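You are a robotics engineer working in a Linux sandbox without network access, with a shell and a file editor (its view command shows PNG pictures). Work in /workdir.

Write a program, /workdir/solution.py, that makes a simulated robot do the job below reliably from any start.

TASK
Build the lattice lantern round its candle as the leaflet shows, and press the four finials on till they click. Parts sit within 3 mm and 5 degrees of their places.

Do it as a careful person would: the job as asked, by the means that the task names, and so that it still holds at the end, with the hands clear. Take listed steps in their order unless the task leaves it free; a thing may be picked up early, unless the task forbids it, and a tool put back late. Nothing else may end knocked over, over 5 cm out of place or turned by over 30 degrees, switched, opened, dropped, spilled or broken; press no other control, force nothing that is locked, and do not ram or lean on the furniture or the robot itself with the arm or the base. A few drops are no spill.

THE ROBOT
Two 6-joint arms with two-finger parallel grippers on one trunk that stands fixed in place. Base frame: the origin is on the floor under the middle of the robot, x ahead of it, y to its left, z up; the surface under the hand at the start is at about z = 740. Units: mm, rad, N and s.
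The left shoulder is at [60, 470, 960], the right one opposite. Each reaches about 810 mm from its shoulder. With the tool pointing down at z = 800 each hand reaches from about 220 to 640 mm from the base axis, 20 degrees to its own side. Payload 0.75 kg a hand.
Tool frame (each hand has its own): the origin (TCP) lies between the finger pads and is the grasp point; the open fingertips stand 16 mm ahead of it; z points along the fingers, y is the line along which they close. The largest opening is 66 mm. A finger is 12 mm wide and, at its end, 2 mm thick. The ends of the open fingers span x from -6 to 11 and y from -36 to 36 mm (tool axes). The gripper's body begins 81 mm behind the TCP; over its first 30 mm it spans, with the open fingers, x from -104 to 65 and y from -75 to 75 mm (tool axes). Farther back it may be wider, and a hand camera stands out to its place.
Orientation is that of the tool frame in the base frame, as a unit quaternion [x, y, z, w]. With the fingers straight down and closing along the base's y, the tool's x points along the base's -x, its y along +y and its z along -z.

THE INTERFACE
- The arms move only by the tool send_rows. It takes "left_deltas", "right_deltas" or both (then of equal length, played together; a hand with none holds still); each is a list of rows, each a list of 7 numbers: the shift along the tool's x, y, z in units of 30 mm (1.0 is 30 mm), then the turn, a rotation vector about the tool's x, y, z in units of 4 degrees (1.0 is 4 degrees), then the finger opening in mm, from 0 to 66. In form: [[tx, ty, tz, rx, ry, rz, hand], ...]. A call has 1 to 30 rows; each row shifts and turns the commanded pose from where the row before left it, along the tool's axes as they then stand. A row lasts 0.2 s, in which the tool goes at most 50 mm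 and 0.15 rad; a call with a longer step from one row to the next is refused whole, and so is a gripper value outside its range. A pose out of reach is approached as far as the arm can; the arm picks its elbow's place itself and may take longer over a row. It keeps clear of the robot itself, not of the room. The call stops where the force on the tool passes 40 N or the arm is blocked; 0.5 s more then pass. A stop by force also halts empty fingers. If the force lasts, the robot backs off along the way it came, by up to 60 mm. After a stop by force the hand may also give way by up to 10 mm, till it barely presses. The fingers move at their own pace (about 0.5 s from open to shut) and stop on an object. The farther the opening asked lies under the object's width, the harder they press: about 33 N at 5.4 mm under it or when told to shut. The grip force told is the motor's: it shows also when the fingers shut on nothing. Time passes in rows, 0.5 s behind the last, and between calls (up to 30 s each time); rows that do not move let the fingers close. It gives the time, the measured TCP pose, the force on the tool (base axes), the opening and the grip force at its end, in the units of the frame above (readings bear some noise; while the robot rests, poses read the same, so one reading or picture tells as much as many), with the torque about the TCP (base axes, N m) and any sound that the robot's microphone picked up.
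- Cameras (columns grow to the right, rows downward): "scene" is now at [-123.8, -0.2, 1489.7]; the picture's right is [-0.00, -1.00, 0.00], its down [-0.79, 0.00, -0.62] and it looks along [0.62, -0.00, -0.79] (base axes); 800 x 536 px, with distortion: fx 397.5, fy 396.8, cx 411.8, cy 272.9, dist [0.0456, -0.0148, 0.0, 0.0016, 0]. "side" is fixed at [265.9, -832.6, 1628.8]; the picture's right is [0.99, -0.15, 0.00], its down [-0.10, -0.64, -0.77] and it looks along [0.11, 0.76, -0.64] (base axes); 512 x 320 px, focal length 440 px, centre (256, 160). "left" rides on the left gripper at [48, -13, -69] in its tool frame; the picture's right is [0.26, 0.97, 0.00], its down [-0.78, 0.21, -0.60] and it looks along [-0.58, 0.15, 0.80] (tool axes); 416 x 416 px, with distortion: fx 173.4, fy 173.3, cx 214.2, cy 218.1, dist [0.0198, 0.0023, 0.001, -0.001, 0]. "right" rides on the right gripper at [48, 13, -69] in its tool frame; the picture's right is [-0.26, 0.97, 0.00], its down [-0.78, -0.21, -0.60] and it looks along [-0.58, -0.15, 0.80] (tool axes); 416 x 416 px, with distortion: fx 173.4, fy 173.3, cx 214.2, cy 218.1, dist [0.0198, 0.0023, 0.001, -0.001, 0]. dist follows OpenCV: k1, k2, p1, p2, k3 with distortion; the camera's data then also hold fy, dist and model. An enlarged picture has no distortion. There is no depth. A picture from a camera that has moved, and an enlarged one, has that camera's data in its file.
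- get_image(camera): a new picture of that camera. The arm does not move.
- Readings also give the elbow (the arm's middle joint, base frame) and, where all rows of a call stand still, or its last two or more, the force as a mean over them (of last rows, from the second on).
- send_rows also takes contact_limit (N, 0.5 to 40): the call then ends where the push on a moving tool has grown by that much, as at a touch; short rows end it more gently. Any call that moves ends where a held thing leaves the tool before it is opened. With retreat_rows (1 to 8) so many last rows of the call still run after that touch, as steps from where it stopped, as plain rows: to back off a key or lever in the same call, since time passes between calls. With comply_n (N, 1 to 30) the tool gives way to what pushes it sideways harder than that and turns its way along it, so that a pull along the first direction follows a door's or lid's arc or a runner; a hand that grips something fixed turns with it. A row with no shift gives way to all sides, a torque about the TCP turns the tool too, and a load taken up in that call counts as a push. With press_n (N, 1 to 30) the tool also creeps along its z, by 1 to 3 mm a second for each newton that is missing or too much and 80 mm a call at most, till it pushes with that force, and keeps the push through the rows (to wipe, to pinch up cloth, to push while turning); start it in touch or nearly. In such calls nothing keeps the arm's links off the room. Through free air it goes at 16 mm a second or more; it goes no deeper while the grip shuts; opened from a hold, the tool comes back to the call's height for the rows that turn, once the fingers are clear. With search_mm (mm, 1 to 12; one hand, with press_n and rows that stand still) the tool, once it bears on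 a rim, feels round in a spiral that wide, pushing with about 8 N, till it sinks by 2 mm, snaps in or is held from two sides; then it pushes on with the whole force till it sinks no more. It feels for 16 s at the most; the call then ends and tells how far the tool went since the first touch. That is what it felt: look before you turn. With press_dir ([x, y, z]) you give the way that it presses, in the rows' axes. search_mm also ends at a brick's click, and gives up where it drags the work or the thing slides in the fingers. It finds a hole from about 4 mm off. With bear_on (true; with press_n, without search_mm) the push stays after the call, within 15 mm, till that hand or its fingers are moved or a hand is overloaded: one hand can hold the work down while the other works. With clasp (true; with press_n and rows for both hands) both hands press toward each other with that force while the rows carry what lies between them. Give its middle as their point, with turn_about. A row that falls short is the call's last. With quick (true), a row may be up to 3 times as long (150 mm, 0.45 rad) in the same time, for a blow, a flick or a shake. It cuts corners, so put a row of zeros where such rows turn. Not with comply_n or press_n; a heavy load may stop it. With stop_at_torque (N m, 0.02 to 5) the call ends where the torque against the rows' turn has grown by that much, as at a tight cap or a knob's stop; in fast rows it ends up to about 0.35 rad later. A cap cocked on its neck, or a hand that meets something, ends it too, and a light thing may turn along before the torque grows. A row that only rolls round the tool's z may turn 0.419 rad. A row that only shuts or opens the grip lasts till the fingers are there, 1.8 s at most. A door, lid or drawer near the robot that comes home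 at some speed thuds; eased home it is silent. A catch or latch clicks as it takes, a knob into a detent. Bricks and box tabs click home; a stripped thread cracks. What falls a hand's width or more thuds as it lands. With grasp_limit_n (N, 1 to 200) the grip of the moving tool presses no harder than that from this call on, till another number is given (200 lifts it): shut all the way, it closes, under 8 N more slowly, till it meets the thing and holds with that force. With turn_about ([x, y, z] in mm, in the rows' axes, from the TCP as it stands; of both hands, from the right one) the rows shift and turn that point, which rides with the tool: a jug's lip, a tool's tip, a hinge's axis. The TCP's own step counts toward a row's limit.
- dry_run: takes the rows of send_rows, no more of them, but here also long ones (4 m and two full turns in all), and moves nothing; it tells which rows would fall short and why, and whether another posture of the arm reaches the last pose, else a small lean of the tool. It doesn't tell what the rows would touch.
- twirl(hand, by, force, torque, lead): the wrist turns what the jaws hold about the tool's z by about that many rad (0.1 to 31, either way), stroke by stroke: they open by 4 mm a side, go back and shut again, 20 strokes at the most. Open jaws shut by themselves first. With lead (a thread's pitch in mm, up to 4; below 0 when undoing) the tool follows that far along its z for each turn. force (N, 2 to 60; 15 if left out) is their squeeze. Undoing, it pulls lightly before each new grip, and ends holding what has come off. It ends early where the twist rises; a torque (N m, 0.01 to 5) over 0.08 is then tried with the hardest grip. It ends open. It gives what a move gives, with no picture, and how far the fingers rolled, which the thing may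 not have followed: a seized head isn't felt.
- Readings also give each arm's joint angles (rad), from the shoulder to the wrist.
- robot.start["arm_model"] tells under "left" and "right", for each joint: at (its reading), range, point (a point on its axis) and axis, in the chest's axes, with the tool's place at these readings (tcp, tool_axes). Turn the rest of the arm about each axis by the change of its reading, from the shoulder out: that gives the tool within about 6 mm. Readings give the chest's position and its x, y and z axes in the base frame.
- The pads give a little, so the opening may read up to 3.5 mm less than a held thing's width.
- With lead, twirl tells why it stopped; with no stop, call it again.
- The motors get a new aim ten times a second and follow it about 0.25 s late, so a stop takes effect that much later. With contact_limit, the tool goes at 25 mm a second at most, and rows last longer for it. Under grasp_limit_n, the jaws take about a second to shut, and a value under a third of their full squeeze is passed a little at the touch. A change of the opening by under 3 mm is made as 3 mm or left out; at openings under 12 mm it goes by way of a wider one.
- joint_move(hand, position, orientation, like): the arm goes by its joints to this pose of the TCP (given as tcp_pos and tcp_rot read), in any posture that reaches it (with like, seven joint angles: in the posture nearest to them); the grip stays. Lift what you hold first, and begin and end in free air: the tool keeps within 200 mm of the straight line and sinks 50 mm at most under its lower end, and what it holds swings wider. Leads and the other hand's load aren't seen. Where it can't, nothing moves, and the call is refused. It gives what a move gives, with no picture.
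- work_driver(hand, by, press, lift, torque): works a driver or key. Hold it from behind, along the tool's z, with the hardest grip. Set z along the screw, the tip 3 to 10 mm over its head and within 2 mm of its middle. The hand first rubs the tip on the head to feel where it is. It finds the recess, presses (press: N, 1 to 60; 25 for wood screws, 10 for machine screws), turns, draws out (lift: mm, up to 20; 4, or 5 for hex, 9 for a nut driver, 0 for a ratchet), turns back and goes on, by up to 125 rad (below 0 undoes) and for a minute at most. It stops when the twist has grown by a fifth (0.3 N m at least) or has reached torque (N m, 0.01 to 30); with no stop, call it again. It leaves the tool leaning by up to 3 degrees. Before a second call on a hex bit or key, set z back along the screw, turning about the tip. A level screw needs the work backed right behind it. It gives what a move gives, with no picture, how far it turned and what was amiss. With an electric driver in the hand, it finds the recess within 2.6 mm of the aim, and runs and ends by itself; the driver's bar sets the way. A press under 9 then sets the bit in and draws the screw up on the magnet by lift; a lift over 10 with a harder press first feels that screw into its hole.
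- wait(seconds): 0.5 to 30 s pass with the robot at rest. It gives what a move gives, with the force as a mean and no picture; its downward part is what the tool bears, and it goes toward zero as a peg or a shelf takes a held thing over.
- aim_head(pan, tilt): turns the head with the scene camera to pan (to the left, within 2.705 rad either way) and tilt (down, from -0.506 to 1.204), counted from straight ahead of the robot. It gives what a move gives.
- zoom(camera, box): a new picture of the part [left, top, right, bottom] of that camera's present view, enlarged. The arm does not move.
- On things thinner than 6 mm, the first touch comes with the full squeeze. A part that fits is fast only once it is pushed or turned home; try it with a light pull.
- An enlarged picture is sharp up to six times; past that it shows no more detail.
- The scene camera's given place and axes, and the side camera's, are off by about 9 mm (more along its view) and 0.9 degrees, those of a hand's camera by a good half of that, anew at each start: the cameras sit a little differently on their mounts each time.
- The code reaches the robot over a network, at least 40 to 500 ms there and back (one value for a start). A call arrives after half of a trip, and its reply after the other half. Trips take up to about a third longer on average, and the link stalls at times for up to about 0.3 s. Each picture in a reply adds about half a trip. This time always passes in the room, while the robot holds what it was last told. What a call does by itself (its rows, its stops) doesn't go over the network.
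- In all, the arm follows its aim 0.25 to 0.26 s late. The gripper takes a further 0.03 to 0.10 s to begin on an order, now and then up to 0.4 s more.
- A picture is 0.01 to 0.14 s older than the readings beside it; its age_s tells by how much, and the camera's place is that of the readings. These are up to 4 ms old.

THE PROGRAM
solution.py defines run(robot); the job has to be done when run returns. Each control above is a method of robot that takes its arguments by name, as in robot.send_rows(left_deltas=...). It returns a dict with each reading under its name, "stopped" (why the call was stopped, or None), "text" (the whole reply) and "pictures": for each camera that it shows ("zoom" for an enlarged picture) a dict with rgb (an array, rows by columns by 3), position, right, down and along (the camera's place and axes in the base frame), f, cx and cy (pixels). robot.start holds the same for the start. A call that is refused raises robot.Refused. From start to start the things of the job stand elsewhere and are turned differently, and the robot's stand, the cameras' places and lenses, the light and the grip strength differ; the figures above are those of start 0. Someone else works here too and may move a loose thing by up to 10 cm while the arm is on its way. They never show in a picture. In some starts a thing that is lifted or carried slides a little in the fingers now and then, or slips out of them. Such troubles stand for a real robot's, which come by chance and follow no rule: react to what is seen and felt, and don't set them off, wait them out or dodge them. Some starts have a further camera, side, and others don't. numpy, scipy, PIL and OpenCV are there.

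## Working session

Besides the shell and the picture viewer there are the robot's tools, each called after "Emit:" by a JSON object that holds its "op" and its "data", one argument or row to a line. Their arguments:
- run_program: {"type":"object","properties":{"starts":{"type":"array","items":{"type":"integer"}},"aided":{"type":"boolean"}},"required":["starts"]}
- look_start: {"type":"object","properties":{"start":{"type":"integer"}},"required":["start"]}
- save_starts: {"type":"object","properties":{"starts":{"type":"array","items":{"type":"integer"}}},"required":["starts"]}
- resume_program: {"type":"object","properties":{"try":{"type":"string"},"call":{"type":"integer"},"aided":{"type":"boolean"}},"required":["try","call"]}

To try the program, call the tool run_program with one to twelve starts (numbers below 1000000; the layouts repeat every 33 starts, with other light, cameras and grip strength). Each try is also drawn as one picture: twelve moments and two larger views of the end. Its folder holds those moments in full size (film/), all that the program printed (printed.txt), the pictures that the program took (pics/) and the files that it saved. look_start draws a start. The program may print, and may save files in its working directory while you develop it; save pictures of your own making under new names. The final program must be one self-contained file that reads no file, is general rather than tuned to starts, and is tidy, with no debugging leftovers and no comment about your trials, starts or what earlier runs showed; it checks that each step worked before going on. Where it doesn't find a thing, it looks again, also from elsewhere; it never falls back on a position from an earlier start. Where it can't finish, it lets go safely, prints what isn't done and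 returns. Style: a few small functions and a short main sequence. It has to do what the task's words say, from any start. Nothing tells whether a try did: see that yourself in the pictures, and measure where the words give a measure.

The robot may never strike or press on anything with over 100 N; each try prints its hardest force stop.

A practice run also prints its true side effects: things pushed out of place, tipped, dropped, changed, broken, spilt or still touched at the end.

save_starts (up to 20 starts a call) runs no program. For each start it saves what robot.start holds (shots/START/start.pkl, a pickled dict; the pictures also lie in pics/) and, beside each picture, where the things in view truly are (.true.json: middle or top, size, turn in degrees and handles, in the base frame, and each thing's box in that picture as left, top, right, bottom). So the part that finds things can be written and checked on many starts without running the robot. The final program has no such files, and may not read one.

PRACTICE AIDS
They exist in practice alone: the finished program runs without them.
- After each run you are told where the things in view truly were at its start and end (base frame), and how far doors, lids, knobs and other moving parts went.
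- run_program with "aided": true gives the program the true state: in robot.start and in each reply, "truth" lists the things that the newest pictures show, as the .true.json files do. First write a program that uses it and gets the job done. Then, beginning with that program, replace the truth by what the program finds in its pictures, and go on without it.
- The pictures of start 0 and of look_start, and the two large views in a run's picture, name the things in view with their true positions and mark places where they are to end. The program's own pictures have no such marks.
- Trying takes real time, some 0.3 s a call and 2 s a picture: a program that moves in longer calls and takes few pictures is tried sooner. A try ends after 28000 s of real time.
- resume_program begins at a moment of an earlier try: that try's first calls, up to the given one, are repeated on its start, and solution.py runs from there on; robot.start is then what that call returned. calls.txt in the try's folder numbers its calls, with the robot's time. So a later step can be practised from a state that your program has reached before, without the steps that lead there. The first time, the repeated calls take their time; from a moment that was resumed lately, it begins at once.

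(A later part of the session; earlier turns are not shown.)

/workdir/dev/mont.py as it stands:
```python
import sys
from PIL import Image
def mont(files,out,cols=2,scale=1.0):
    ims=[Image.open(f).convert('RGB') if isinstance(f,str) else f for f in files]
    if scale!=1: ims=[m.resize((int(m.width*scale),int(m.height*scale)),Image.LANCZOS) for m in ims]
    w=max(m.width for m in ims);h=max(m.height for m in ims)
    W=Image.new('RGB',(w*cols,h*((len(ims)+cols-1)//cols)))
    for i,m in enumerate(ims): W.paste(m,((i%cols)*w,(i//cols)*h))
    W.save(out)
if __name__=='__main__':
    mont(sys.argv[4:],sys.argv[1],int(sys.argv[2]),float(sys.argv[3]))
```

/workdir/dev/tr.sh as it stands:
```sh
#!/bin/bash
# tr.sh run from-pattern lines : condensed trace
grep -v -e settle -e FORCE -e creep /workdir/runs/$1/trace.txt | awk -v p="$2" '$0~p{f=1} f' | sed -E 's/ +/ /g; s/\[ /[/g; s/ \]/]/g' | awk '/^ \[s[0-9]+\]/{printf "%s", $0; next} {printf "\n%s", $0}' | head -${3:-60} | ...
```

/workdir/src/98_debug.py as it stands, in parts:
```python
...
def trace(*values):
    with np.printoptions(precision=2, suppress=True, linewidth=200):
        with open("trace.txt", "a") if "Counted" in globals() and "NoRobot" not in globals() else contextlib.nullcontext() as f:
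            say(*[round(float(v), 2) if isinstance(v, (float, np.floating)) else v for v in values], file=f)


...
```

Emit:
{"op": "run_program", "data": {
  "starts": [99,102,105,108,111,114,117,120,123,125,128,131]
}}

```text
start 99: the program ran to its end; ended at 1592 s after 611 calls; force stops 0; side effects: none; picture: runs/025_start99/film.png
truly, at the start (base frame, mm): lantern base middle [576.0, 92.0, 754.0], turned -99.0 degrees; brass candle socket middle [409.0, 171.0, 751.0], turned 29.0 degrees; battery candle middle [364.0, -32.0, 774.0], turned 42.0 degrees; grooved post middle [441.0, 245.0, 830.0], turned -90.0 degrees; grooved post middle [497.0, 245.0, 830.0], turned -90.0 degrees; grooved post middle [553.0, 245.0, 830.0], turned -90.0 degrees; grooved post middle [609.0, 245.0, 830.0], turned -90.0 degrees; lattice pane middle [444.0, -80.0, 810.0], turned -90.0 degrees; lattice pane middle [498.0, -80.0, 810.0], turned -90.0 degrees; lattice pane middle [552.0, -80.0, 810.0], turned -90.0 degrees; lattice pane middle [606.0, -80.0, 810.0], turned -90.0 degrees; crown frame middle [580.0, 390.0, 755.0], turned -158.0 degrees; lattice grille middle [353.0, 380.0, 757.0], turned -102.0 degrees; finial middle [458.0, -222.0, 749.0], turned -135.0 degrees; finial middle [380.0, 56.0, 749.0], turned 72.0 degrees; finial middle [433.0, 20.0, 749.0], turned 81.0 degrees
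truly, at the end (base frame, mm): lantern base middle [386.0, 87.0, 754.0], turned -74.0 degrees; brass candle socket middle [386.0, 88.0, 773.0], turned -118.0 degrees; battery candle middle [386.0, 87.0, 800.0], turned -31.0 degrees; grooved post middle [453.0, 51.0, 832.0], turned 106.0 degrees; grooved post middle [423.0, 154.0, 832.0], turned 106.0 degrees; grooved post middle [349.0, 21.0, 832.0], turned 17.0 degrees; grooved post middle [604.0, 228.0, 770.0], turned -60.0 degrees; lattice pane middle [444.0, -80.0, 810.0], turned -90.0 degrees; lattice pane middle [498.0, -80.0, 810.0], turned -90.0 degrees; lattice pane middle [552.0, -80.0, 810.0], turned -90.0 degrees; lattice pane middle [606.0, -80.0, 810.0], turned -90.0 degrees; crown frame middle [580.0, 390.0, 755.0], turned -158.0 degrees; lattice grille middle [346.0, 381.0, 758.0], turned -93.0 degrees; finial middle [458.0, -222.0, 749.0], turned -135.0 degrees; finial middle [353.0, 269.0, 749.0], turned 128.0 degrees; finial middle [446.0, 443.0, 749.0], turned 6.0 degrees
Moving the post: the post does not go in.
Moving the post: the left hand is held back.
Stopped: a post was not found. Not done: post, pane, crown, finial, grille.

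start 102: the program ran to its end; ended at 2519 s after 918 calls; force stops 0; side effects: lantern post0 on the floor; picture: runs/025_start102/film.png
truly, at the start (base frame, mm): lantern base middle [589.0, -38.0, 754.0], turned 168.0 degrees; brass candle socket middle [369.0, 0.0, 751.0], turned -40.0 degrees; battery candle middle [356.0, 165.0, 774.0], turned -112.0 degrees; grooved post middle [441.0, 95.0, 830.0], turned -90.0 degrees; grooved post middle [497.0, 95.0, 830.0], turned -90.0 degrees; grooved post middle [553.0, 95.0, 830.0], turned -90.0 degrees; grooved post middle [609.0, 95.0, 830.0], turned -90.0 degrees; lattice pane middle [444.0, -230.0, 810.0], turned -90.0 degrees; lattice pane middle [498.0, -230.0, 810.0], turned -90.0 degrees; lattice pane middle [552.0, -230.0, 810.0], turned -90.0 degrees; lattice pane middle [606.0, -230.0, 810.0], turned -90.0 degrees; crown frame middle [512.0, 290.0, 752.0], turned 177.0 degrees; lattice grille middle [363.0, 281.0, 757.0], turned 44.0 degrees; finial middle [537.0, -343.0, 749.0], turned -138.0 degrees; finial middle [609.0, -306.0, 749.0], turned 76.0 degrees; finial middle [386.0, -235.0, 749.0], turned -89.0 degrees
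truly, at the end (base frame, mm): lantern base middle [384.0, -27.0, 754.0], turned 179.0 degrees; brass candle socket middle [384.0, -27.0, 773.0], turned -43.0 degrees; battery candle middle [383.0, -27.0, 800.0], turned 173.0 degrees; grooved post middle [668.0, 117.0, 10.0], turned -61.0 degrees; grooved post middle [438.0, -82.0, 832.0], turned 89.0 degrees; grooved post middle [329.0, -80.0, 832.0], turned -1.0 degrees; grooved post middle [400.0, 152.0, 750.0], turned -35.0 degrees; lattice pane middle [383.0, 28.0, 784.0], turned 180.0 degrees; lattice pane middle [330.0, -26.0, 826.0], turned 89.0 degrees; lattice pane middle [384.0, -81.0, 826.0], turned 179.0 degrees; lattice pane middle [438.0, -27.0, 826.0], turned -90.0 degrees; crown frame middle [512.0, 290.0, 752.0], turned 177.0 degrees; lattice grille middle [363.0, 281.0, 757.0], turned 44.0 degrees; finial middle [537.0, -343.0, 749.0], turned -138.0 degrees; finial middle [609.0, -306.0, 749.0], turned 76.0 degrees; finial middle [386.0, -235.0, 749.0], turned -89.0 degrees
Moving the base: the fingers did not close on the base.
Moving the post: the left hand is held back.
Moving the pane: the pane and its place cannot be seen.
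Stopped: a pane was not found. Not done: pane, crown, finial, grille.

start 105: the program ran to its end; ended at 668 s after 212 calls; force stops 0; side effects: none; picture: runs/025_start105/film.png
truly, at the start (base frame, mm): lantern base middle [510.0, 3.0, 754.0], turned -143.0 degrees; brass candle socket middle [311.0, 48.0, 751.0], turned 20.0 degrees; battery candle middle [404.0, -293.0, 774.0], turned 6.0 degrees; grooved post middle [391.0, 145.0, 830.0], turned -90.0 degrees; grooved post middle [447.0, 145.0, 830.0], turned -90.0 degrees; grooved post middle [503.0, 145.0, 830.0], turned -90.0 degrees; grooved post middle [559.0, 145.0, 830.0], turned -90.0 degrees; lattice pane middle [394.0, -180.0, 810.0], turned -90.0 degrees; lattice pane middle [448.0, -180.0, 810.0], turned -90.0 degrees; lattice pane middle [502.0, -180.0, 810.0], turned -90.0 degrees; lattice pane middle [556.0, -180.0, 810.0], turned -90.0 degrees; crown frame middle [583.0, 307.0, 753.0], turned -21.0 degrees; lattice grille middle [371.0, 242.0, 757.0], turned 143.0 degrees; finial middle [660.0, -291.0, 749.0], turned 32.0 degrees; finial middle [609.0, -336.0, 749.0], turned 121.0 degrees; finial middle [372.0, -38.0, 749.0], turned -14.0 degrees
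truly, at the end (base frame, mm): lantern base middle [335.0, 4.0, 754.0], turned -165.0 degrees; brass candle socket middle [451.0, 322.0, 758.0], turned 112.0 degrees; battery candle middle [404.0, -293.0, 774.0], turned 6.0 degrees; grooved post middle [391.0, 145.0, 830.0], turned -90.0 degrees; grooved post middle [447.0, 145.0, 830.0], turned -90.0 degrees; grooved post middle [503.0, 145.0, 830.0], turned -90.0 degrees; grooved post middle [559.0, 145.0, 830.0], turned -90.0 degrees; lattice pane middle [394.0, -180.0, 810.0], turned -90.0 degrees; lattice pane middle [448.0, -180.0, 810.0], turned -90.0 degrees; lattice pane middle [502.0, -180.0, 810.0], turned -90.0 degrees; lattice pane middle [556.0, -180.0, 810.0], turned -90.0 degrees; crown frame middle [583.0, 307.0, 753.0], turned -21.0 degrees; lattice grille middle [371.0, 242.0, 757.0], turned 143.0 degrees; finial middle [660.0, -291.0, 749.0], turned 32.0 degrees; finial middle [609.0, -336.0, 749.0], turned 121.0 degrees; finial middle [473.0, -347.0, 749.0], turned 172.0 degrees
Moving the base: stopped in row 10 (right hand): the held thing left the tool; the commanded pose is now the measured one.
Stopped: a socket was not found. Not done: socket, candle, post, pane, crown, finial, grille.

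start 108: the program ran to its end; ended at 3075 s after 1145 calls; force stops 0; side effects: none; picture: runs/025_start108/film.png
truly, at the start (base frame, mm): lantern base middle [558.0, -72.0, 754.0], turned 95.0 degrees; brass candle socket middle [445.0, 210.0, 751.0], turned -80.0 degrees; battery candle middle [333.0, -202.0, 774.0], turned 56.0 degrees; grooved post middle [441.0, 95.0, 830.0], turned -90.0 degrees; grooved post middle [497.0, 95.0, 830.0], turned -90.0 degrees; grooved post middle [553.0, 95.0, 830.0], turned -90.0 degrees; grooved post middle [609.0, 95.0, 830.0], turned -90.0 degrees; lattice pane middle [444.0, -230.0, 810.0], turned -90.0 degrees; lattice pane middle [498.0, -230.0, 810.0], turned -90.0 degrees; lattice pane middle [552.0, -230.0, 810.0], turned -90.0 degrees; lattice pane middle [606.0, -230.0, 810.0], turned -90.0 degrees; crown frame middle [591.0, 279.0, 754.0], turned -69.0 degrees; lattice grille middle [361.0, -27.0, 757.0], turned -9.0 degrees; finial middle [668.0, -91.0, 749.0], turned 14.0 degrees; finial middle [443.0, -18.0, 749.0], turned -19.0 degrees; finial middle [409.0, -121.0, 749.0], turned -64.0 degrees
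truly, at the end (base frame, mm): lantern base middle [389.0, -30.0, 754.0], turned 88.0 degrees; brass candle socket middle [389.0, -30.0, 773.0], turned -37.0 degrees; battery candle middle [388.0, -30.0, 800.0], turned -155.0 degrees; grooved post middle [337.0, 26.0, 832.0], turned -92.0 degrees; grooved post middle [441.0, -86.0, 832.0], turned 88.0 degrees; grooved post middle [333.0, -82.0, 832.0], turned -2.0 degrees; grooved post middle [445.0, 23.0, 832.0], turned 178.0 degrees; lattice pane middle [387.0, -84.0, 826.0], turned 178.0 degrees; lattice pane middle [334.0, -27.0, 826.0], turned 88.0 degrees; lattice pane middle [443.0, -31.0, 826.0], turned -92.0 degrees; lattice pane middle [391.0, 25.0, 826.0], turned 178.0 degrees; crown frame middle [389.0, -29.0, 899.0], turned -92.0 degrees; lattice grille middle [389.0, -29.0, 917.0], turned -92.0 degrees; finial middle [445.0, 23.0, 919.0], turned 85.0 degrees; finial middle [333.0, -82.0, 919.0], turned -44.0 degrees; finial middle [337.0, 27.0, 919.0], turned -6.0 degrees
Moving the grille: stopped in row 11 (right hand): the held thing left the tool; the commanded pose is now the measured one.
Moving the finial: the finial is not where it was.
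Moving the pane: the right hand is held back.
Moving the finial: the fingers did not close on the finial.
The lantern is built.

start 111: the program ran to its end; ended at 3762 s after 1436 calls; force stops 0; side effects: none; picture: runs/025_start111/film.png
truly, at the start (base frame, mm): lantern base middle [457.0, 47.0, 754.0], turned 87.0 degrees; brass candle socket middle [289.0, 249.0, 751.0], turned 168.0 degrees; battery candle middle [471.0, -267.0, 774.0], turned -54.0 degrees; grooved post middle [391.0, 195.0, 830.0], turned -90.0 degrees; grooved post middle [447.0, 195.0, 830.0], turned -90.0 degrees; grooved post middle [503.0, 195.0, 830.0], turned -90.0 degrees; grooved post middle [559.0, 195.0, 830.0], turned -90.0 degrees; lattice pane middle [394.0, -130.0, 810.0], turned -90.0 degrees; lattice pane middle [448.0, -130.0, 810.0], turned -90.0 degrees; lattice pane middle [502.0, -130.0, 810.0], turned -90.0 degrees; lattice pane middle [556.0, -130.0, 810.0], turned -90.0 degrees; crown frame middle [531.0, 306.0, 755.0], turned -176.0 degrees; lattice grille middle [346.0, 385.0, 758.0], turned 44.0 degrees; finial middle [580.0, 27.0, 749.0], turned 108.0 degrees; finial middle [279.0, -100.0, 749.0], turned 139.0 degrees; finial middle [619.0, -269.0, 749.0], turned -42.0 degrees
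truly, at the end (base frame, mm): lantern base middle [331.0, 14.0, 754.0], turned 111.0 degrees; brass candle socket middle [331.0, 13.0, 773.0], turned -81.0 degrees; battery candle middle [330.0, 13.0, 800.0], turned 12.0 degrees; grooved post middle [329.0, -149.0, 758.0], turned 19.0 degrees; grooved post middle [400.0, -18.0, 832.0], turned 111.0 degrees; grooved post middle [361.0, 84.0, 832.0], turned -159.0 degrees; grooved post middle [261.0, 44.0, 832.0], turned -69.0 degrees; lattice pane middle [381.0, 32.0, 826.0], turned -69.0 degrees; lattice pane middle [281.0, -6.0, 826.0], turned -68.0 degrees; lattice pane middle [366.0, -96.0, 779.0], turned -161.0 degrees; lattice pane middle [311.0, 64.0, 826.0], turned -159.0 degrees; crown frame middle [330.0, 13.0, 899.0], turned 111.0 degrees; lattice grille middle [346.0, 385.0, 758.0], turned 44.0 degrees; finial middle [260.0, 44.0, 919.0], turned -161.0 degrees; finial middle [401.0, -18.0, 919.0], turned -50.0 degrees; finial middle [361.0, 84.0, 919.0], turned -106.0 degrees
Moving the pane: the pane and its place cannot be seen.
Moving the crown: the crown and its place cannot be seen.
Moving the finial: the finial is not where it was.
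Moving the finial: the finial is not where it was.
Moving the finial: the finial is not where it was.
Moving the finial: the finial is not where it was.
Moving the finial: the finial does not go right home.
Moving the finial: the finial does not go right home.
Moving the finial: the finial does not go right home.
Moving the finial: the finial does not go right home.
Moving the finial: the finial does not go right home.
Moving the finial: the finial does not go right home.
Moving the finial: the finial does not go right home.
Moving the finial: the finial does not go right home.
Moving the finial: the finial does not go right home.
Moving the finial: the finial does not go right home.
Stopped: a finial could not be put in its place. Not done: finial, grille.

start 114: the program ran to its end; ended at 4648 s after 1811 calls; force stops 0; side effects: none; picture: runs/025_start114/film.png
truly, at the start (base frame, mm): lantern base middle [553.0, -3.0, 754.0], turned 156.0 degrees; brass candle socket middle [367.0, -125.0, 751.0], turned -159.0 degrees; battery candle middle [367.0, 124.0, 774.0], turned -52.0 degrees; grooved post middle [441.0, 145.0, 830.0], turned -90.0 degrees; grooved post middle [497.0, 145.0, 830.0], turned -90.0 degrees; grooved post middle [553.0, 145.0, 830.0], turned -90.0 degrees; grooved post middle [609.0, 145.0, 830.0], turned -90.0 degrees; lattice pane middle [444.0, -180.0, 810.0], turned -90.0 degrees; lattice pane middle [498.0, -180.0, 810.0], turned -90.0 degrees; lattice pane middle [552.0, -180.0, 810.0], turned -90.0 degrees; lattice pane middle [606.0, -180.0, 810.0], turned -90.0 degrees; crown frame middle [620.0, 253.0, 754.0], turned -3.0 degrees; lattice grille middle [373.0, 255.0, 757.0], turned -83.0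 degrees; finial middle [416.0, -281.0, 749.0], turned 144.0 degrees; finial middle [413.0, -330.0, 749.0], turned -32.0 degrees; finial middle [492.0, -294.0, 749.0], turned 94.0 degrees
truly, at the end (base frame, mm): lantern base middle [380.0, 21.0, 754.0], turned -168.0 degrees; brass candle socket middle [380.0, 21.0, 773.0], turned -54.0 degrees; battery candle middle [380.0, 21.0, 800.0], turned -98.0 degrees; grooved post middle [445.0, -21.0, 832.0], turned 103.0 degrees; grooved post middle [422.0, 85.0, 832.0], turned -168.0 degrees; grooved post middle [339.0, -44.0, 832.0], turned 12.0 degrees; grooved post middle [316.0, 62.0, 832.0], turned -78.0 degrees; lattice pane middle [327.0, 9.0, 826.0], turned -78.0 degrees; lattice pane middle [392.0, -32.0, 826.0], turned -168.0 degrees; lattice pane middle [433.0, 32.0, 826.0], turned -78.0 degrees; lattice pane middle [369.0, 74.0, 826.0], turned 12.0 degrees; crown frame middle [380.0, 21.0, 899.0], turned -78.0 degrees; lattice grille middle [373.0, 255.0, 757.0], turned -83.0 degrees; finial middle [316.0, 62.0, 920.0], turned -25.0 degrees; finial middle [422.0, 85.0, 920.0], turned 81.0 degrees; finial middle [444.0, -21.0, 920.0], turned -64.0 degrees
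Moving the finial: the finial does not go right home.
Moving the finial: the finial does not go right home.
Moving the finial: the finial does not go right home.
Moving the finial: the finial does not go right home.
Moving the finial: the finial does not go right home.
Moving the finial: the finial does not go right home.
Moving the finial: the finial does not go right home.
Moving the finial: the finial does not go right home.
Moving the finial: the finial does not go right home.
Moving the finial: the finial does not go right home.
Moving the finial: the finial does not go right home.
Moving the finial: the finial does not go right home.
Moving the finial: the finial does not go right home.
Moving the finial: the finial does not go right home.
Moving the finial: the finial does not go right home.
Moving the finial: the finial does not go right home.
Stopped: a finial could not be put in its place. Not done: finial, grille.

start 117: the program ran to its end; ended at 4395 s after 1545 calls; force stops 0; side effects: none; picture: runs/025_start117/film.png
truly, at the start (base frame, mm): lantern base middle [526.0, 0.0, 754.0], turned -111.0 degrees; brass candle socket middle [335.0, -26.0, 751.0], turned 118.0 degrees; battery candle middle [399.0, -299.0, 774.0], turned 32.0 degrees; grooved post middle [391.0, 145.0, 830.0], turned -90.0 degrees; grooved post middle [447.0, 145.0, 830.0], turned -90.0 degrees; grooved post middle [503.0, 145.0, 830.0], turned -90.0 degrees; grooved post middle [559.0, 145.0, 830.0], turned -90.0 degrees; lattice pane middle [394.0, -180.0, 810.0], turned -90.0 degrees; lattice pane middle [448.0, -180.0, 810.0], turned -90.0 degrees; lattice pane middle [502.0, -180.0, 810.0], turned -90.0 degrees; lattice pane middle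 [556.0, -180.0, 810.0], turned -90.0 degrees; crown frame middle [539.0, 302.0, 755.0], turned 69.0 degrees; lattice grille middle [364.0, 266.0, 757.0], turned -126.0 degrees; finial middle [351.0, -91.0, 749.0], turned -157.0 degrees; finial middle [291.0, -91.0, 749.0], turned 63.0 degrees; finial middle [327.0, -185.0, 749.0], turned 165.0 degrees
truly, at the end (base frame, mm): lantern base middle [331.0, -16.0, 754.0], turned -75.0 degrees; brass candle socket middle [331.0, -15.0, 773.0], turned -92.0 degrees; battery candle middle [331.0, -16.0, 800.0], turned 62.0 degrees; grooved post middle [397.0, -54.0, 832.0], turned 104.0 degrees; grooved post middle [292.0, -81.0, 832.0], turned 14.0 degrees; grooved post middle [265.0, 23.0, 832.0], turned -75.0 degrees; grooved post middle [370.0, 51.0, 832.0], turned -165.0 degrees; lattice pane middle [384.0, -1.0, 826.0], turned -75.0 degrees; lattice pane middle [279.0, -29.0, 826.0], turned 105.0 degrees; lattice pane middle [344.0, -68.0, 826.0], turned -165.0 degrees; lattice pane middle [317.0, 37.0, 826.0], turned -165.0 degrees; crown frame middle [331.0, -15.0, 899.0], turned 15.0 degrees; lattice grille middle [364.0, 266.0, 757.0], turned -126.0 degrees; finial middle [265.0, 24.0, 920.0], turned -18.0 degrees; finial middle [370.0, 51.0, 919.0], turned -113.0 degrees; finial middle [327.0, -185.0, 749.0], turned 165.0 degrees
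Moving the base: stopped in row 6 (left hand): the held thing left the tool; the commanded pose is now the measured one.
Moving the finial: the finial does not go right home.
Moving the finial: the finial does not go right home.
Moving the finial: the finial does not go right home.
Moving the finial: the finial does not go right home.
Moving the finial: the finial is not where it was.
Moving the finial: the finial does not go right home.
Moving the finial: the finial does not go right home.
Moving the finial: the finial does not go right home.
Moving the finial: the finial does not go right home.
Moving the finial: the finial does not go right home.
Moving the finial: the finial does not go right home.
Moving the finial: the finial does not go right home.
Moving the finial: the finial does not go right home.
Moving the finial: the finial does not go right home.
Moving the finial: the finial does not go right home.
Moving the finial: the finial does not go right home.
Stopped: a finial could not be put in its place. Not done: finial, grille.

start 120: the program did not end by itself; ended at 2481 s after 909 calls; force stops 0; side effects: none; picture: runs/025_start120/film.png
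truly, at the start (base frame, mm): lantern base middle [551.0, -43.0, 754.0], turned 172.0 degrees; brass candle socket middle [388.0, 21.0, 751.0], turned 9.0 degrees; battery candle middle [397.0, -308.0, 774.0], turned -167.0 degrees; grooved post middle [441.0, 95.0, 830.0], turned -90.0 degrees; grooved post middle [497.0, 95.0, 830.0], turned -90.0 degrees; grooved post middle [553.0, 95.0, 830.0], turned -90.0 degrees; grooved post middle [609.0, 95.0, 830.0], turned -90.0 degrees; lattice pane middle [444.0, -230.0, 810.0], turned -90.0 degrees; lattice pane middle [498.0, -230.0, 810.0], turned -90.0 degrees; lattice pane middle [552.0, -230.0, 810.0], turned -90.0 degrees; lattice pane middle [606.0, -230.0, 810.0], turned -90.0 degrees; crown frame middle [532.0, 233.0, 755.0], turned -86.0 degrees; lattice grille middle [374.0, 239.0, 757.0], turned -149.0 degrees; finial middle [676.0, -328.0, 749.0], turned 82.0 degrees; finial middle [407.0, -214.0, 749.0], turned 74.0 degrees; finial middle [422.0, -103.0, 749.0], turned -105.0 degrees
truly, at the end (base frame, mm): lantern base middle [388.0, -32.0, 754.0], turned 178.0 degrees; brass candle socket middle [388.0, -31.0, 773.0], turned 53.0 degrees; battery candle middle [389.0, -32.0, 800.0], turned -47.0 degrees; grooved post middle [336.0, 24.0, 832.0], turned -91.0 degrees; grooved post middle [441.0, -88.0, 832.0], turned 89.0 degrees; grooved post middle [333.0, -84.0, 832.0], turned 0.0 degrees; grooved post middle [444.0, 21.0, 832.0], turned 178.0 degrees; lattice pane middle [334.0, -30.0, 826.0], turned 88.0 degrees; lattice pane middle [387.0, -86.0, 826.0], turned -2.0 degrees; lattice pane middle [442.0, -33.0, 826.0], turned -92.0 degrees; lattice pane middle [390.0, 23.0, 826.0], turned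 178.0 degrees; crown frame middle [388.0, -32.0, 899.0], turned -92.0 degrees; lattice grille middle [374.0, 239.0, 757.0], turned -149.0 degrees; finial middle [441.0, -88.0, 919.0], turned -53.0 degrees; finial middle [407.0, -214.0, 749.0], turned 74.0 degrees; finial middle [336.0, 24.0, 919.0], turned -83.0 degrees
Moving the candle: the right hand is held back.

start 123: the program ran to its end; ended at 527 s after 221 calls; force stops 0; side effects: none; picture: runs/025_start123/film.png
truly, at the start (base frame, mm): lantern base middle [563.0, 142.0, 754.0], turned -89.0 degrees; brass candle socket middle [409.0, 60.0, 751.0], turned 84.0 degrees; battery candle middle [428.0, 144.0, 774.0], turned -128.0 degrees; grooved post middle [391.0, 245.0, 830.0], turned -90.0 degrees; grooved post middle [447.0, 245.0, 830.0], turned -90.0 degrees; grooved post middle [503.0, 245.0, 830.0], turned -90.0 degrees; grooved post middle [559.0, 245.0, 830.0], turned -90.0 degrees; lattice pane middle [394.0, -80.0, 810.0], turned -90.0 degrees; lattice pane middle [448.0, -80.0, 810.0], turned -90.0 degrees; lattice pane middle [502.0, -80.0, 810.0], turned -90.0 degrees; lattice pane middle [556.0, -80.0, 810.0], turned -90.0 degrees; crown frame middle [622.0, 386.0, 753.0], turned -93.0 degrees; lattice grille middle [383.0, 368.0, 757.0], turned -70.0 degrees; finial middle [467.0, -200.0, 749.0], turned 142.0 degrees; finial middle [664.0, -227.0, 749.0], turned 12.0 degrees; finial middle [284.0, -209.0, 749.0], turned 66.0 degrees
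truly, at the end (base frame, mm): lantern base middle [338.0, 66.0, 754.0], turned -45.0 degrees; brass candle socket middle [484.0, 444.0, 751.0], turned 27.0 degrees; battery candle middle [479.0, 459.0, 780.0], turned -152.0 degrees; grooved post middle [391.0, 245.0, 830.0], turned -90.0 degrees; grooved post middle [447.0, 245.0, 830.0], turned -90.0 degrees; grooved post middle [503.0, 245.0, 830.0], turned -90.0 degrees; grooved post middle [559.0, 245.0, 830.0], turned -90.0 degrees; lattice pane middle [394.0, -80.0, 810.0], turned -90.0 degrees; lattice pane middle [448.0, -80.0, 810.0], turned -90.0 degrees; lattice pane middle [502.0, -80.0, 810.0], turned -90.0 degrees; lattice pane middle [556.0, -80.0, 810.0], turned -90.0 degrees; crown frame middle [622.0, 386.0, 753.0], turned -93.0 degrees; lattice grille middle [383.0, 368.0, 757.0], turned -70.0 degrees; finial middle [467.0, -200.0, 749.0], turned 142.0 degrees; finial middle [664.0, -227.0, 749.0], turned 12.0 degrees; finial middle [284.0, -209.0, 749.0], turned 66.0 degrees
Stopped: a socket was not found. Not done: socket, candle, post, pane, crown, finial, grille.

start 125: the program ran to its end; ended at 2526 s after 970 calls; force stops 0; side effects: none; picture: runs/025_start125/film.png
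truly, at the start (base frame, mm): lantern base middle [551.0, -31.0, 754.0], turned 91.0 degrees; brass candle socket middle [345.0, -227.0, 751.0], turned 96.0 degrees; battery candle middle [400.0, 22.0, 774.0], turned -119.0 degrees; grooved post middle [441.0, 95.0, 830.0], turned -90.0 degrees; grooved post middle [497.0, 95.0, 830.0], turned -90.0 degrees; grooved post middle [553.0, 95.0, 830.0], turned -90.0 degrees; grooved post middle [609.0, 95.0, 830.0], turned -90.0 degrees; lattice pane middle [444.0, -230.0, 810.0], turned -90.0 degrees; lattice pane middle [498.0, -230.0, 810.0], turned -90.0 degrees; lattice pane middle [552.0, -230.0, 810.0], turned -90.0 degrees; lattice pane middle [606.0, -230.0, 810.0], turned -90.0 degrees; crown frame middle [637.0, 247.0, 753.0], turned 34.0 degrees; lattice grille middle [416.0, 219.0, 757.0], turned -141.0 degrees; finial middle [576.0, -326.0, 749.0], turned -168.0 degrees; finial middle [636.0, -306.0, 749.0], turned 55.0 degrees; finial middle [432.0, -136.0, 749.0], turned 121.0 degrees
truly, at the end (base frame, mm): lantern base middle [383.0, -89.0, 754.0], turned 89.0 degrees; brass candle socket middle [383.0, -88.0, 773.0], turned -148.0 degrees; battery candle middle [382.0, -88.0, 800.0], turned -162.0 degrees; grooved post middle [328.0, -141.0, 832.0], turned -1.0 degrees; grooved post middle [436.0, -144.0, 832.0], turned 89.0 degrees; grooved post middle [330.0, -33.0, 832.0], turned -91.0 degrees; grooved post middle [438.0, -35.0, 832.0], turned 179.0 degrees; lattice pane middle [382.0, -142.0, 826.0], turned -1.0 degrees; lattice pane middle [437.0, -89.0, 826.0], turned 89.0 degrees; lattice pane middle [329.0, -87.0, 826.0], turned -91.0 degrees; lattice pane middle [384.0, -35.0,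 826.0], turned 179.0 degrees; crown frame middle [382.0, -88.0, 899.0], turned -1.0 degrees; lattice grille middle [382.0, -88.0, 917.0], turned 89.0 degrees; finial middle [330.0, -33.0, 919.0], turned -151.0 degrees; finial middle [436.0, -144.0, 919.0], turned 7.0 degrees; finial middle [328.0, -142.0, 919.0], turned -114.0 degrees
Moving the finial: the finial is not where it was.
The lantern is built.

start 128: the program ran to its end; ended at 2023 s after 790 calls; force stops 0; side effects: none; picture: runs/025_start128/film.png
truly, at the start (base frame, mm): lantern base middle [482.0, -34.0, 754.0], turned 6.0 degrees; brass candle socket middle [314.0, -249.0, 751.0], turned 135.0 degrees; battery candle middle [617.0, 7.0, 774.0], turned 166.0 degrees; grooved post middle [391.0, 95.0, 830.0], turned -90.0 degrees; grooved post middle [447.0, 95.0, 830.0], turned -90.0 degrees; grooved post middle [503.0, 95.0, 830.0], turned -90.0 degrees; grooved post middle [559.0, 95.0, 830.0], turned -90.0 degrees; lattice pane middle [394.0, -230.0, 810.0], turned -90.0 degrees; lattice pane middle [448.0, -230.0, 810.0], turned -90.0 degrees; lattice pane middle [502.0, -230.0, 810.0], turned -90.0 degrees; lattice pane middle [556.0, -230.0, 810.0], turned -90.0 degrees; crown frame middle [463.0, 223.0, 755.0], turned -6.0 degrees; lattice grille middle [326.0, -31.0, 757.0], turned -177.0 degrees; finial middle [371.0, -126.0, 749.0], turned 146.0 degrees; finial middle [308.0, -164.0, 749.0], turned 5.0 degrees; finial middle [307.0, -355.0, 749.0], turned 144.0 degrees
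truly, at the end (base frame, mm): lantern base middle [322.0, -95.0, 754.0], turned -2.0 degrees; brass candle socket middle [322.0, -95.0, 773.0], turned 86.0 degrees; battery candle middle [322.0, -96.0, 800.0], turned 101.0 degrees; grooved post middle [374.0, -150.0, 832.0], turned 88.0 degrees; grooved post middle [266.0, -147.0, 832.0], turned -2.0 degrees; grooved post middle [269.0, -39.0, 832.0], turned -92.0 degrees; grooved post middle [377.0, -43.0, 832.0], turned 178.0 degrees; lattice pane middle [355.0, -134.0, 810.0], turned -14.0 degrees; lattice pane middle [324.0, -41.0, 826.0], turned 177.0 degrees; lattice pane middle [547.0, -22.0, 742.0], turned -7.0 degrees; lattice pane middle [267.0, -92.0, 826.0], turned -92.0 degrees; crown frame middle [463.0, 223.0, 755.0], turned -6.0 degrees; lattice grille middle [619.0, 187.0, 763.0], turned -179.0 degrees; finial middle [380.0, -402.0, 749.0], turned 53.0 degrees; finial middle [469.0, -404.0, 749.0], turned 52.0 degrees; finial middle [307.0, -355.0, 749.0], turned 144.0 degrees
Moving the finial: the finial is not where it was.
Moving the pane: stopped in row 23 (right hand): the held thing left the tool; the commanded pose is now the measured one.
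Moving the pane: the right hand is held back.
Moving the pane: the pane and its place cannot be seen.
Stopped: no hand can move the pane. Not done: pane, crown, finial, grille.

start 131: the program ran to its end; ended at 2925 s after 1072 calls; force stops 0; side effects: none; picture: runs/025_start131/film.png
truly, at the start (base frame, mm): lantern base middle [542.0, -10.0, 754.0], turned -100.0 degrees; brass candle socket middle [345.0, 230.0, 751.0], turned 46.0 degrees; battery candle middle [332.0, 77.0, 774.0], turned 160.0 degrees; grooved post middle [391.0, 145.0, 830.0], turned -90.0 degrees; grooved post middle [447.0, 145.0, 830.0], turned -90.0 degrees; grooved post middle [503.0, 145.0, 830.0], turned -90.0 degrees; grooved post middle [559.0, 145.0, 830.0], turned -90.0 degrees; lattice pane middle [394.0, -180.0, 810.0], turned -90.0 degrees; lattice pane middle [448.0, -180.0, 810.0], turned -90.0 degrees; lattice pane middle [502.0, -180.0, 810.0], turned -90.0 degrees; lattice pane middle [556.0, -180.0, 810.0], turned -90.0 degrees; crown frame middle [636.0, 300.0, 752.0], turned 6.0 degrees; lattice grille middle [358.0, 346.0, 758.0], turned -139.0 degrees; finial middle [618.0, -168.0, 749.0], turned 48.0 degrees; finial middle [683.0, -258.0, 749.0], turned 131.0 degrees; finial middle [383.0, -312.0, 749.0], turned -15.0 degrees
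truly, at the end (base frame, mm): lantern base middle [331.0, -1.0, 754.0], turned -75.0 degrees; brass candle socket middle [330.0, -1.0, 773.0], turned 121.0 degrees; battery candle middle [330.0, -1.0, 800.0], turned -33.0 degrees; grooved post middle [397.0, -39.0, 832.0], turned 104.0 degrees; grooved post middle [292.0, -67.0, 832.0], turned 15.0 degrees; grooved post middle [265.0, 38.0, 832.0], turned -75.0 degrees; grooved post middle [369.0, 65.0, 832.0], turned -165.0 degrees; lattice pane middle [278.0, -15.0, 826.0], turned 104.0 degrees; lattice pane middle [383.0, 13.0, 826.0], turned -76.0 degrees; lattice pane middle [344.0, -53.0, 826.0], turned -166.0 degrees; lattice pane middle [317.0, 51.0, 826.0], turned -165.0 degrees; crown frame middle [330.0, 0.0, 899.0], turned -75.0 degrees; lattice grille middle [358.0, 346.0, 758.0], turned -139.0 degrees; finial middle [618.0, -168.0, 749.0], turned 48.0 degrees; finial middle [683.0, -258.0, 749.0], turned 131.0 degrees; finial middle [397.0, -39.0, 919.0], turned -91.0 degrees
Moving the base: the base is not where it was.
Moving the finial: the right hand is held back.
Moving the finial: the right hand is held back.
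Moving the finial: the right hand is held back.
Moving the finial: the right hand is held back.
Moving the finial: the right hand is held back.
Moving the finial: the right hand is held back.
Moving the finial: the right hand is held back.
Moving the finial: the right hand is held back.
Moving the finial: the right hand is held back.
Moving the finial: the right hand is held back.
Moving the finial: the right hand is held back.
Moving the finial: the right hand is held back.
Moving the finial: the right hand is held back.
Moving the finial: the right hand is held back.
Moving the finial: the right hand is held back.
Stopped: a finial could not be put in its place. Not done: finial, grille.
```

```bash
cd /workdir; for s in 99 108 114 120 131; do ls -l --time-style=+%H:%M runs/025_start$s/{solution.py,trace.txt} | awk '{printf "%s ", $6}'; done; echo; tail -3 runs/025_start120/trace.txt | cut -c1-200; cat runs/025_start120/printed.txt | tail -5; tail -2 runs/025_start120/calls.txt;  dev/tr.sh 025_start114 "plan finial" 40 | grep -v -e ^search -e ^built | cut -c1-120
```

```text
09:18 09:42 09:18 10:03 09:18 10:47 09:18 09:56 09:18 10:02 
built pos:0.4/0.64 pos:0.0/0.00 pos:0.4/0.55 pos:0.0/0.72 pan:0.6/0.59 pan:0.0/0.00 pan:0.3/0.46 pan:0.0/0.00 bas:0.3/0.82 cro:0.8/0.86 soc:0.0/0.00 can:0.0/0.00 fin:0.8/0.78 fin:0.8/0.75 fin:0.8/0.48
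CHECKPOINT 909 ['pos', 'pos', 'pos', 'pos', 'pan', 'pan', 'pan', 'pan', 'bas', 'cro', 'soc', 'can', 'fin', 'fin', 'fin']
plan finial 51 0 0 inf left 20.0
Moving the candle: the right hand is held back.
908 2480.4 s zoom
909 2480.8 s zoom

plan finial 4.64 0 1 1.38 right 50.0
sight finial 0.65 [0.85 0.25 0.53 -0. 0.01 1.97] [s176]
grasp 17.0 [-0.42 -0.06 -0.41 -0.05 -0.12 -0.34]
watch 80 [35.16 32.73 208.91] [0.53 0.64 0.69 0.38 1.84 1.55]
 refine watcher seat 0.62 [-2.65 -0.09 -0.07 0.1 -0.36 0.42]
 refine watcher part 0.78 [0.73 0.31 -0.89 -0.08 1.87 0.1]
 refine holder seat 0.55 [0.04 0.35 -0.55 -0.05 0.03 0.04]
 refine holder part 0.59 [0.39 0.44 0.77 -0.01 -0.22 -0.01] [s177] [s178]
 slips [-1.5 -0.1 -0.6 0. -0.1 0.4] [1.2 0.3 0.2 -0. 1.3 0.] [1.2 0. -0.5 -0.1 0.2 -0.]
over [-0.12 0.03 14.93 0.16 0.02 -0.09]
down 4 [0.72 0.49 5.94 0.38 -0.01 -0.32] [0.0, 0.6, 0.7]
down 0 [0.89 0.81 3.05 0.43 -0.05 -0.44] [0.7, -0.7, 0.9]
pressed 8 [0.49 0.08 0.89 0.16 -0.02 -0.21] [0.4, 0.3, 9.1]
pressed 13 [0.25 0.06 0.76 0.11 0.06 -0.15] [1.0, 1.4, 11.5]
pressed 18 [-0.39 -0.9 -2.5 -0.17 0.56 -0.37] [0.3, 1.7, 13.3]
pressed 23 [-0.57 -1. -2.59 -0.26 0.61 -0.21] [-0.2, 1.2, 18.7]
pressed 28 [-0.6 -0.88 -2.72 -0.34 0.6 -0.03] [3.2, 3.3, 22.3]
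pressed 32 [-0.5 -1.04 -2.83 -0.27 0.65 -0.14] [0.0, 0.7, 23.7]
 refine watcher seat 0.64 [-0.33 -0.53 0.61 0.07 -0.08 -0.07]
 refine watcher part 0.63 [-0.42 -0.56 -0.68 -0.02 -1.77 0.03]
 refine holder seat 0.54 [0.14 -0.32 -0.13 -0.11 -0. -0.04]
 refine holder part 0.4 [-3.58 0.13 -0.2 -0.01 0.54 0.01] [s179] [s180]
 slips [-1.6 -0.2 -0.5 0. -0.2 0.4] [0.2 -0. -0.6 -0. -0. 0.] [1.3 0.3 -0.9 -0.1 0.3 0.]
over [0.45 0.57 15.08 0.03 -0.23 0.08]
down 4 [-0.21 0.18 6.05 0.06 -0.14 0.2] [0.0, 0.9, 2.0]
down 0 [-0.05 0.25 2.31 -0.08 -0.09 0.25] [0.5, 0.5, 1.8]
pressed 8 [-0.3 -0.61 -1.27 -0.22 0.11 -0.08] [-0.6, 0.5, 7.5]
pressed 13 [-0.46 -0.33 -1.36 -0.32 0.04 0.12] [2.4, 3.2, 11.6]
pressed 18 [-0.62 -0.85 -1.54 -0.38 0.27 0.06] [0.0, -0.2, 15.2]
pressed 23 [-0.46 -0.61 -1.58 -0.38 0.28 0.11] [1.5, 0.2, 18.7]
pressed 28 [-0.38 -0.72 -1.61 -0.19 0.4 -0.11] [1.8, 1.7, 23.5]
pressed 32 [-0.28 -0.8 -1.61 -0.19 0.4 -0.12] [2.1, 2.9, 26.1]
TROUBLE the finial does not go right home 15.7
PRINT Moving the finial: the finial does not go right home.
refit True post 0.63 [-0.53 -0.56 -0.03 0.11 -0.06 0.03] [s181]
refit True finial 0.37 [0.34 0.17 0.44 -0. -0. 0.] [s182]
CHECKPOINT 938 ['pos', 'pos', 'pos', 'pos', 'pan', 'pan', 'pan', 'pan', 'bas', 'cro', 'soc', 'can']
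plan finial 4.2 0 1 0.94 left 30.0
```

```bash
cd /workdir; for s in 105 123; do echo == $s; dev/tr.sh 025_start$s "^site" 400 | grep -v -e ^built -e slips -e 'seat 0.0' | awk '/^search/{ if ($2=="socket" || $(NF-1)>0.42) print; next} {print}' | cut -c1-110 | head -34; done
```

```text
== 105

site 2.98 [327. -3.87] 15.0 0.7
plan socket 2.0 0 3 0.0 left 10.0
sight socket 0.65 [-0.63 -0.54 1.28 -0.05 -0.33 0.] [s003]
grasp 47.1 [-0.29 0.03 0.24 -0.15 -0.02 0.02]
 refine holder part 0.61 [0.39 0.13 -0.68 0.04 0.29 -0.01] [s004]
refit True base 0.93 [0. 0. -0. 0. -0. 0.] [s005]
refit True socket 0.2 [0.82 1.11 0.77 -0. 0.01 0.] [s006]
refit False finial 0.49 [0.03 0.29 -0.05 -0. 0. 0.]
search socket [452.5 315.92 739.36] 0.26 0.62
search socket [451.64 315.93 740.3] 0.24 0.63
search socket [474.35 315.1 740.5] 0.14 0.42
site 2.28 [327. -3.87] 15.0 0.7
plan finial 4.93 0 35 2.46 right 110.0
sight finial 0.62 [-0.54 0.9 0.38 -0.01 -0.02 0.79] [s007]
grasp 16.9 [-0.13 0.39 0.01 -0.16 -0.18 0.09]
 refine holder part 0.73 [0.86 -0.41 0.47 -0. 0.91 0.06] [s008]
refit True base 0.93 [-0. 0. -0. 0. -0. 0.] [s009]
refit True finial 0.55 [-4.27 -0.04 -0.38 -0.16 0. 0.09] [s010]
refit False finial 0.48 [0.03 0.26 -0.04 -0. 0. 0.]
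search socket [452.68 316.28 739.38] 0.24 0.64
search socket [451.65 315.66 740.28] 0.25 0.63
search socket [467.97 315.02 740.19] 0.11 0.42
site 1.58 [327. -3.87] 15.0 0.7
plan finial 3.83 0 8 1.38 right 90.0
sight finial 0.44 [0.36 0.28 0.22 0.04 -0.08 -0.14] [s011]
grasp 16.7 [0.18 -0.14 -0.03 -0.12 -0.06 -0.07]
 refine holder part 0.61 [0.08 -0.1 -0.11 0.01 0.18 -0.03] [s012]
refit True base 0.92 [0. 0. -0. 0. 0. -0.] [s013]
refit True finial 0.55 [-4.14 5.94 -1.03 -0.23 -0.01 0.93] [s014]
refit False finial 0.48 [0.03 0.29 -0.05 -0. 0. 0.]
search socket [452.75 316.2 739.37] 0.24 0.62
search socket [451.52 315.38 740.28] 0.23 0.62
search socket [473.8 315.3 740.47] 0.14 0.42
== 123

site 3.29 [327. 66.42] 45.0 0.26
plan socket 2.02 0 2 0.02 left 10.0
sight socket 0.71 [-0.37 -0.44 1.08 -0.07 -0.19 -0.] [s003]
grasp 46.7 [0.82 0.12 -0.23 -0.01 0.18 -0.09]
 refine holder part 0.71 [-0.44 0.1 -0.37 -0.05 0.05 0.01] [s004]
refit True base 0.9 [-0.01 -0. 0. 0. 0. -0.] [s005]
refit True socket 0.21 [2.06 0.17 1.25 0.05 0.04 -0.] [s006]
search socket [484.7 440.98 739.31] 0.26 0.51
search socket [483.31 439.79 740.55] 0.27 0.55
search socket [466.34 423. 740.] 0.18 0.5
search socket [484.05 436.52 739.78] 0.21 0.54
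site 2.59 [327. 66.42] 45.0 0.26
plan candle 2.0 0 2 0.0 left 10.0
sight candle 0.62 [-0.02 -0.32 0.88 0.03 -0.05 0.] [s007]
grasp 35.5 [-0.77 -0.34 -1.02 0.11 -0.14 -0.15]
 refine holder part 0.77 [0.06 0.18 -0.89 -0.37 4.86 0.09] [s008]
refit True base 0.9 [-0. 0. 0. 0. 0. 0.] [s009]
refit True candle 0.16 [0.02 1.64 0.7 0.05 0.11 -0.] [s010]
search socket [482.12 448.14 739.79] 0.48 0.43
search socket [508.42 422.22 740.37] 0.19 0.39
search socket [448.23 444.03 740.11] 0.11 0.35
search socket [461.56 423.26 739.89] 0.15 0.39
site 1.89 [327. 66.42] 45.0 0.26
sight base 0.83 [-1.21 0. 1.26 0.13 0.03 0.24] [s011]
grasp 55.7 [1.23 -0.3 1.23 0.08 0.05 0.03]
refit True base 0.95 [8.35 4.07 0.09 -0.04 0.01 -0.28] [s012]
search socket [482.07 448.1 739.8] 0.49 0.44
search socket [511.92 422.37 740.42] 0.17 0.35
search socket [461.42 423.67 739.9] 0.16 0.39
search socket [483.96 433.03 740.05] 0.09 0.45
CHECKPOINT 154 ['bas']
search candle [513.72 32.34 758.49] 0.45 0.5
search candle [439.51 290.2 757.53] 0.7 0.46
```

```bash
cd /workdir; a=runs/025_start105; b=runs/025_start123; python dev/mont.py pics/a.png 4 0.42 $a/s004_look.jpg $a/s006_refit.jpg $b/s004_look.jpg $b/s006_refit.jpg $a/s010_refit.jpg $a/s014_refit.jpg $b/s008_look.jpg $b/s010_refit.jpg; grep -e edges -e leaflet $a/trace.txt $b/trace.txt | cut -c1-100
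```

```text
runs/025_start105/trace.txt:edges -154.18 -393.0 372.0
runs/025_start105/trace.txt:leaflet [ 268.82 -168.67] 3.0
runs/025_start123/trace.txt:edges -155.48 -282.0 480.0
runs/025_start123/trace.txt:leaflet [ 279.52 -167.83] 0.0
```

View /workdir/pics/a.png

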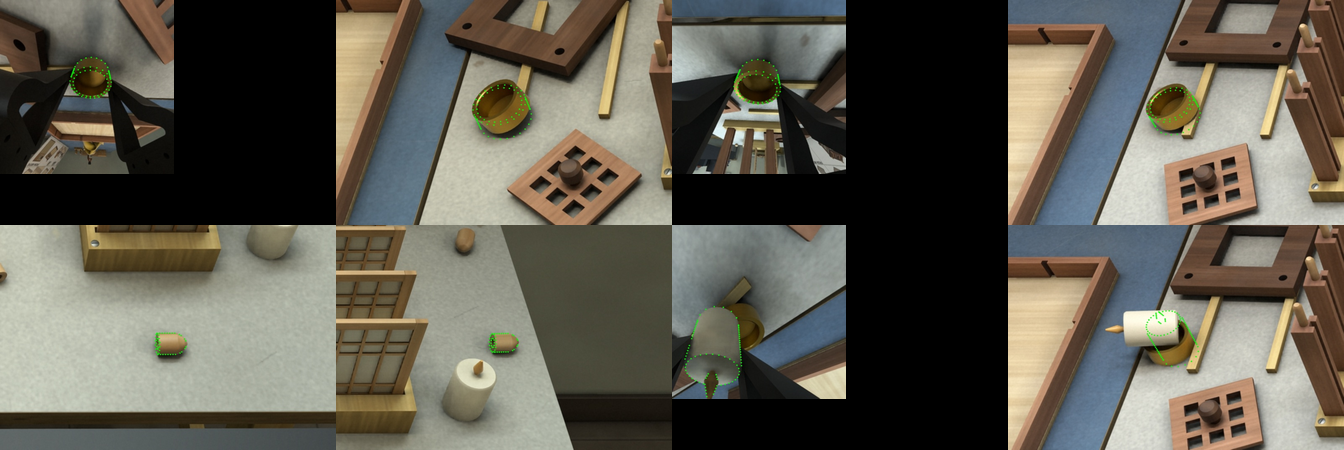

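```bash
cd /workdir; grep -n -e ^plan -e TROUBLE runs/025_start99/trace.txt | tail -6 | cut -c1-80; grep -n -e ^plan -e TROUBLE runs/025_start102/trace.txt | sed -n '4,14p' | cut -c1-80; cat > dev/seg.sh <<'E'
#!/bin/bash
# seg.sh run fromline toline [head]
sed -n "$2,$3p" /workdir/runs/$1/trace.txt | grep -v -e settle -e creep -e ^search -e ^built -e CHECKP | sed -E 's/ +/ /g; s/\[ /[/g; s/ \]/]/g; s/(\.[0-9])[0-9]([] ])/\1\2/g' | awk '/^ \[s[0-9]+\]/{printf "%s", $0; next} /^ refine/{printf "%s", " " substr($2,1,1) substr($3,1,1) $4; next} /^ slips/{printf "%s", $0; next} /^down|^over|^pressed|^entered|^seen/{printf "\n %s %s %s %s %s %s %s %s %s %s", $1,$2,$3,$4,$5,$6,$7,$9,$10,$11; next} {printf "\n%s", $0}' | cut -c1-200 | head -${4:-50}; echo
E
chmod +x dev/seg.sh
```

```text
287:plan post 0.05 0 0 0.0 left 10.0
542:TROUBLE the post does not go in 18.9
567:plan post 2.07 0 2 0.13 left 20.0
609:plan post 1.94 0 1 0.05 left 20.0
632:TROUBLE the left hand is held back 18.9
650:plan post 1.89 0 0 1.89 left 60.0
217:plan post 4.25 0 2 0.0 left 10.0
329:plan post 4.25 0 6 0.01 left 15.0
374:plan post 2.26 0 0 0.76 left 40.0
421:plan post 1.5 0 1 0.82 left 35.0
474:plan post 0.68 0 0 0.68 left 40.0
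496:TROUBLE the left hand is held back 19.0
583:plan post 1.56 0 0 1.56 left 60.0
644:plan pane 2.1 0 1 1.68 right 44.0
755:plan pane 0.53 0 1 0.11 left 24.0
811:plan pane 0.53 3 0 0.42 right 32.0
868:plan pane 0.11 0 0 0.11 left 24.0
```

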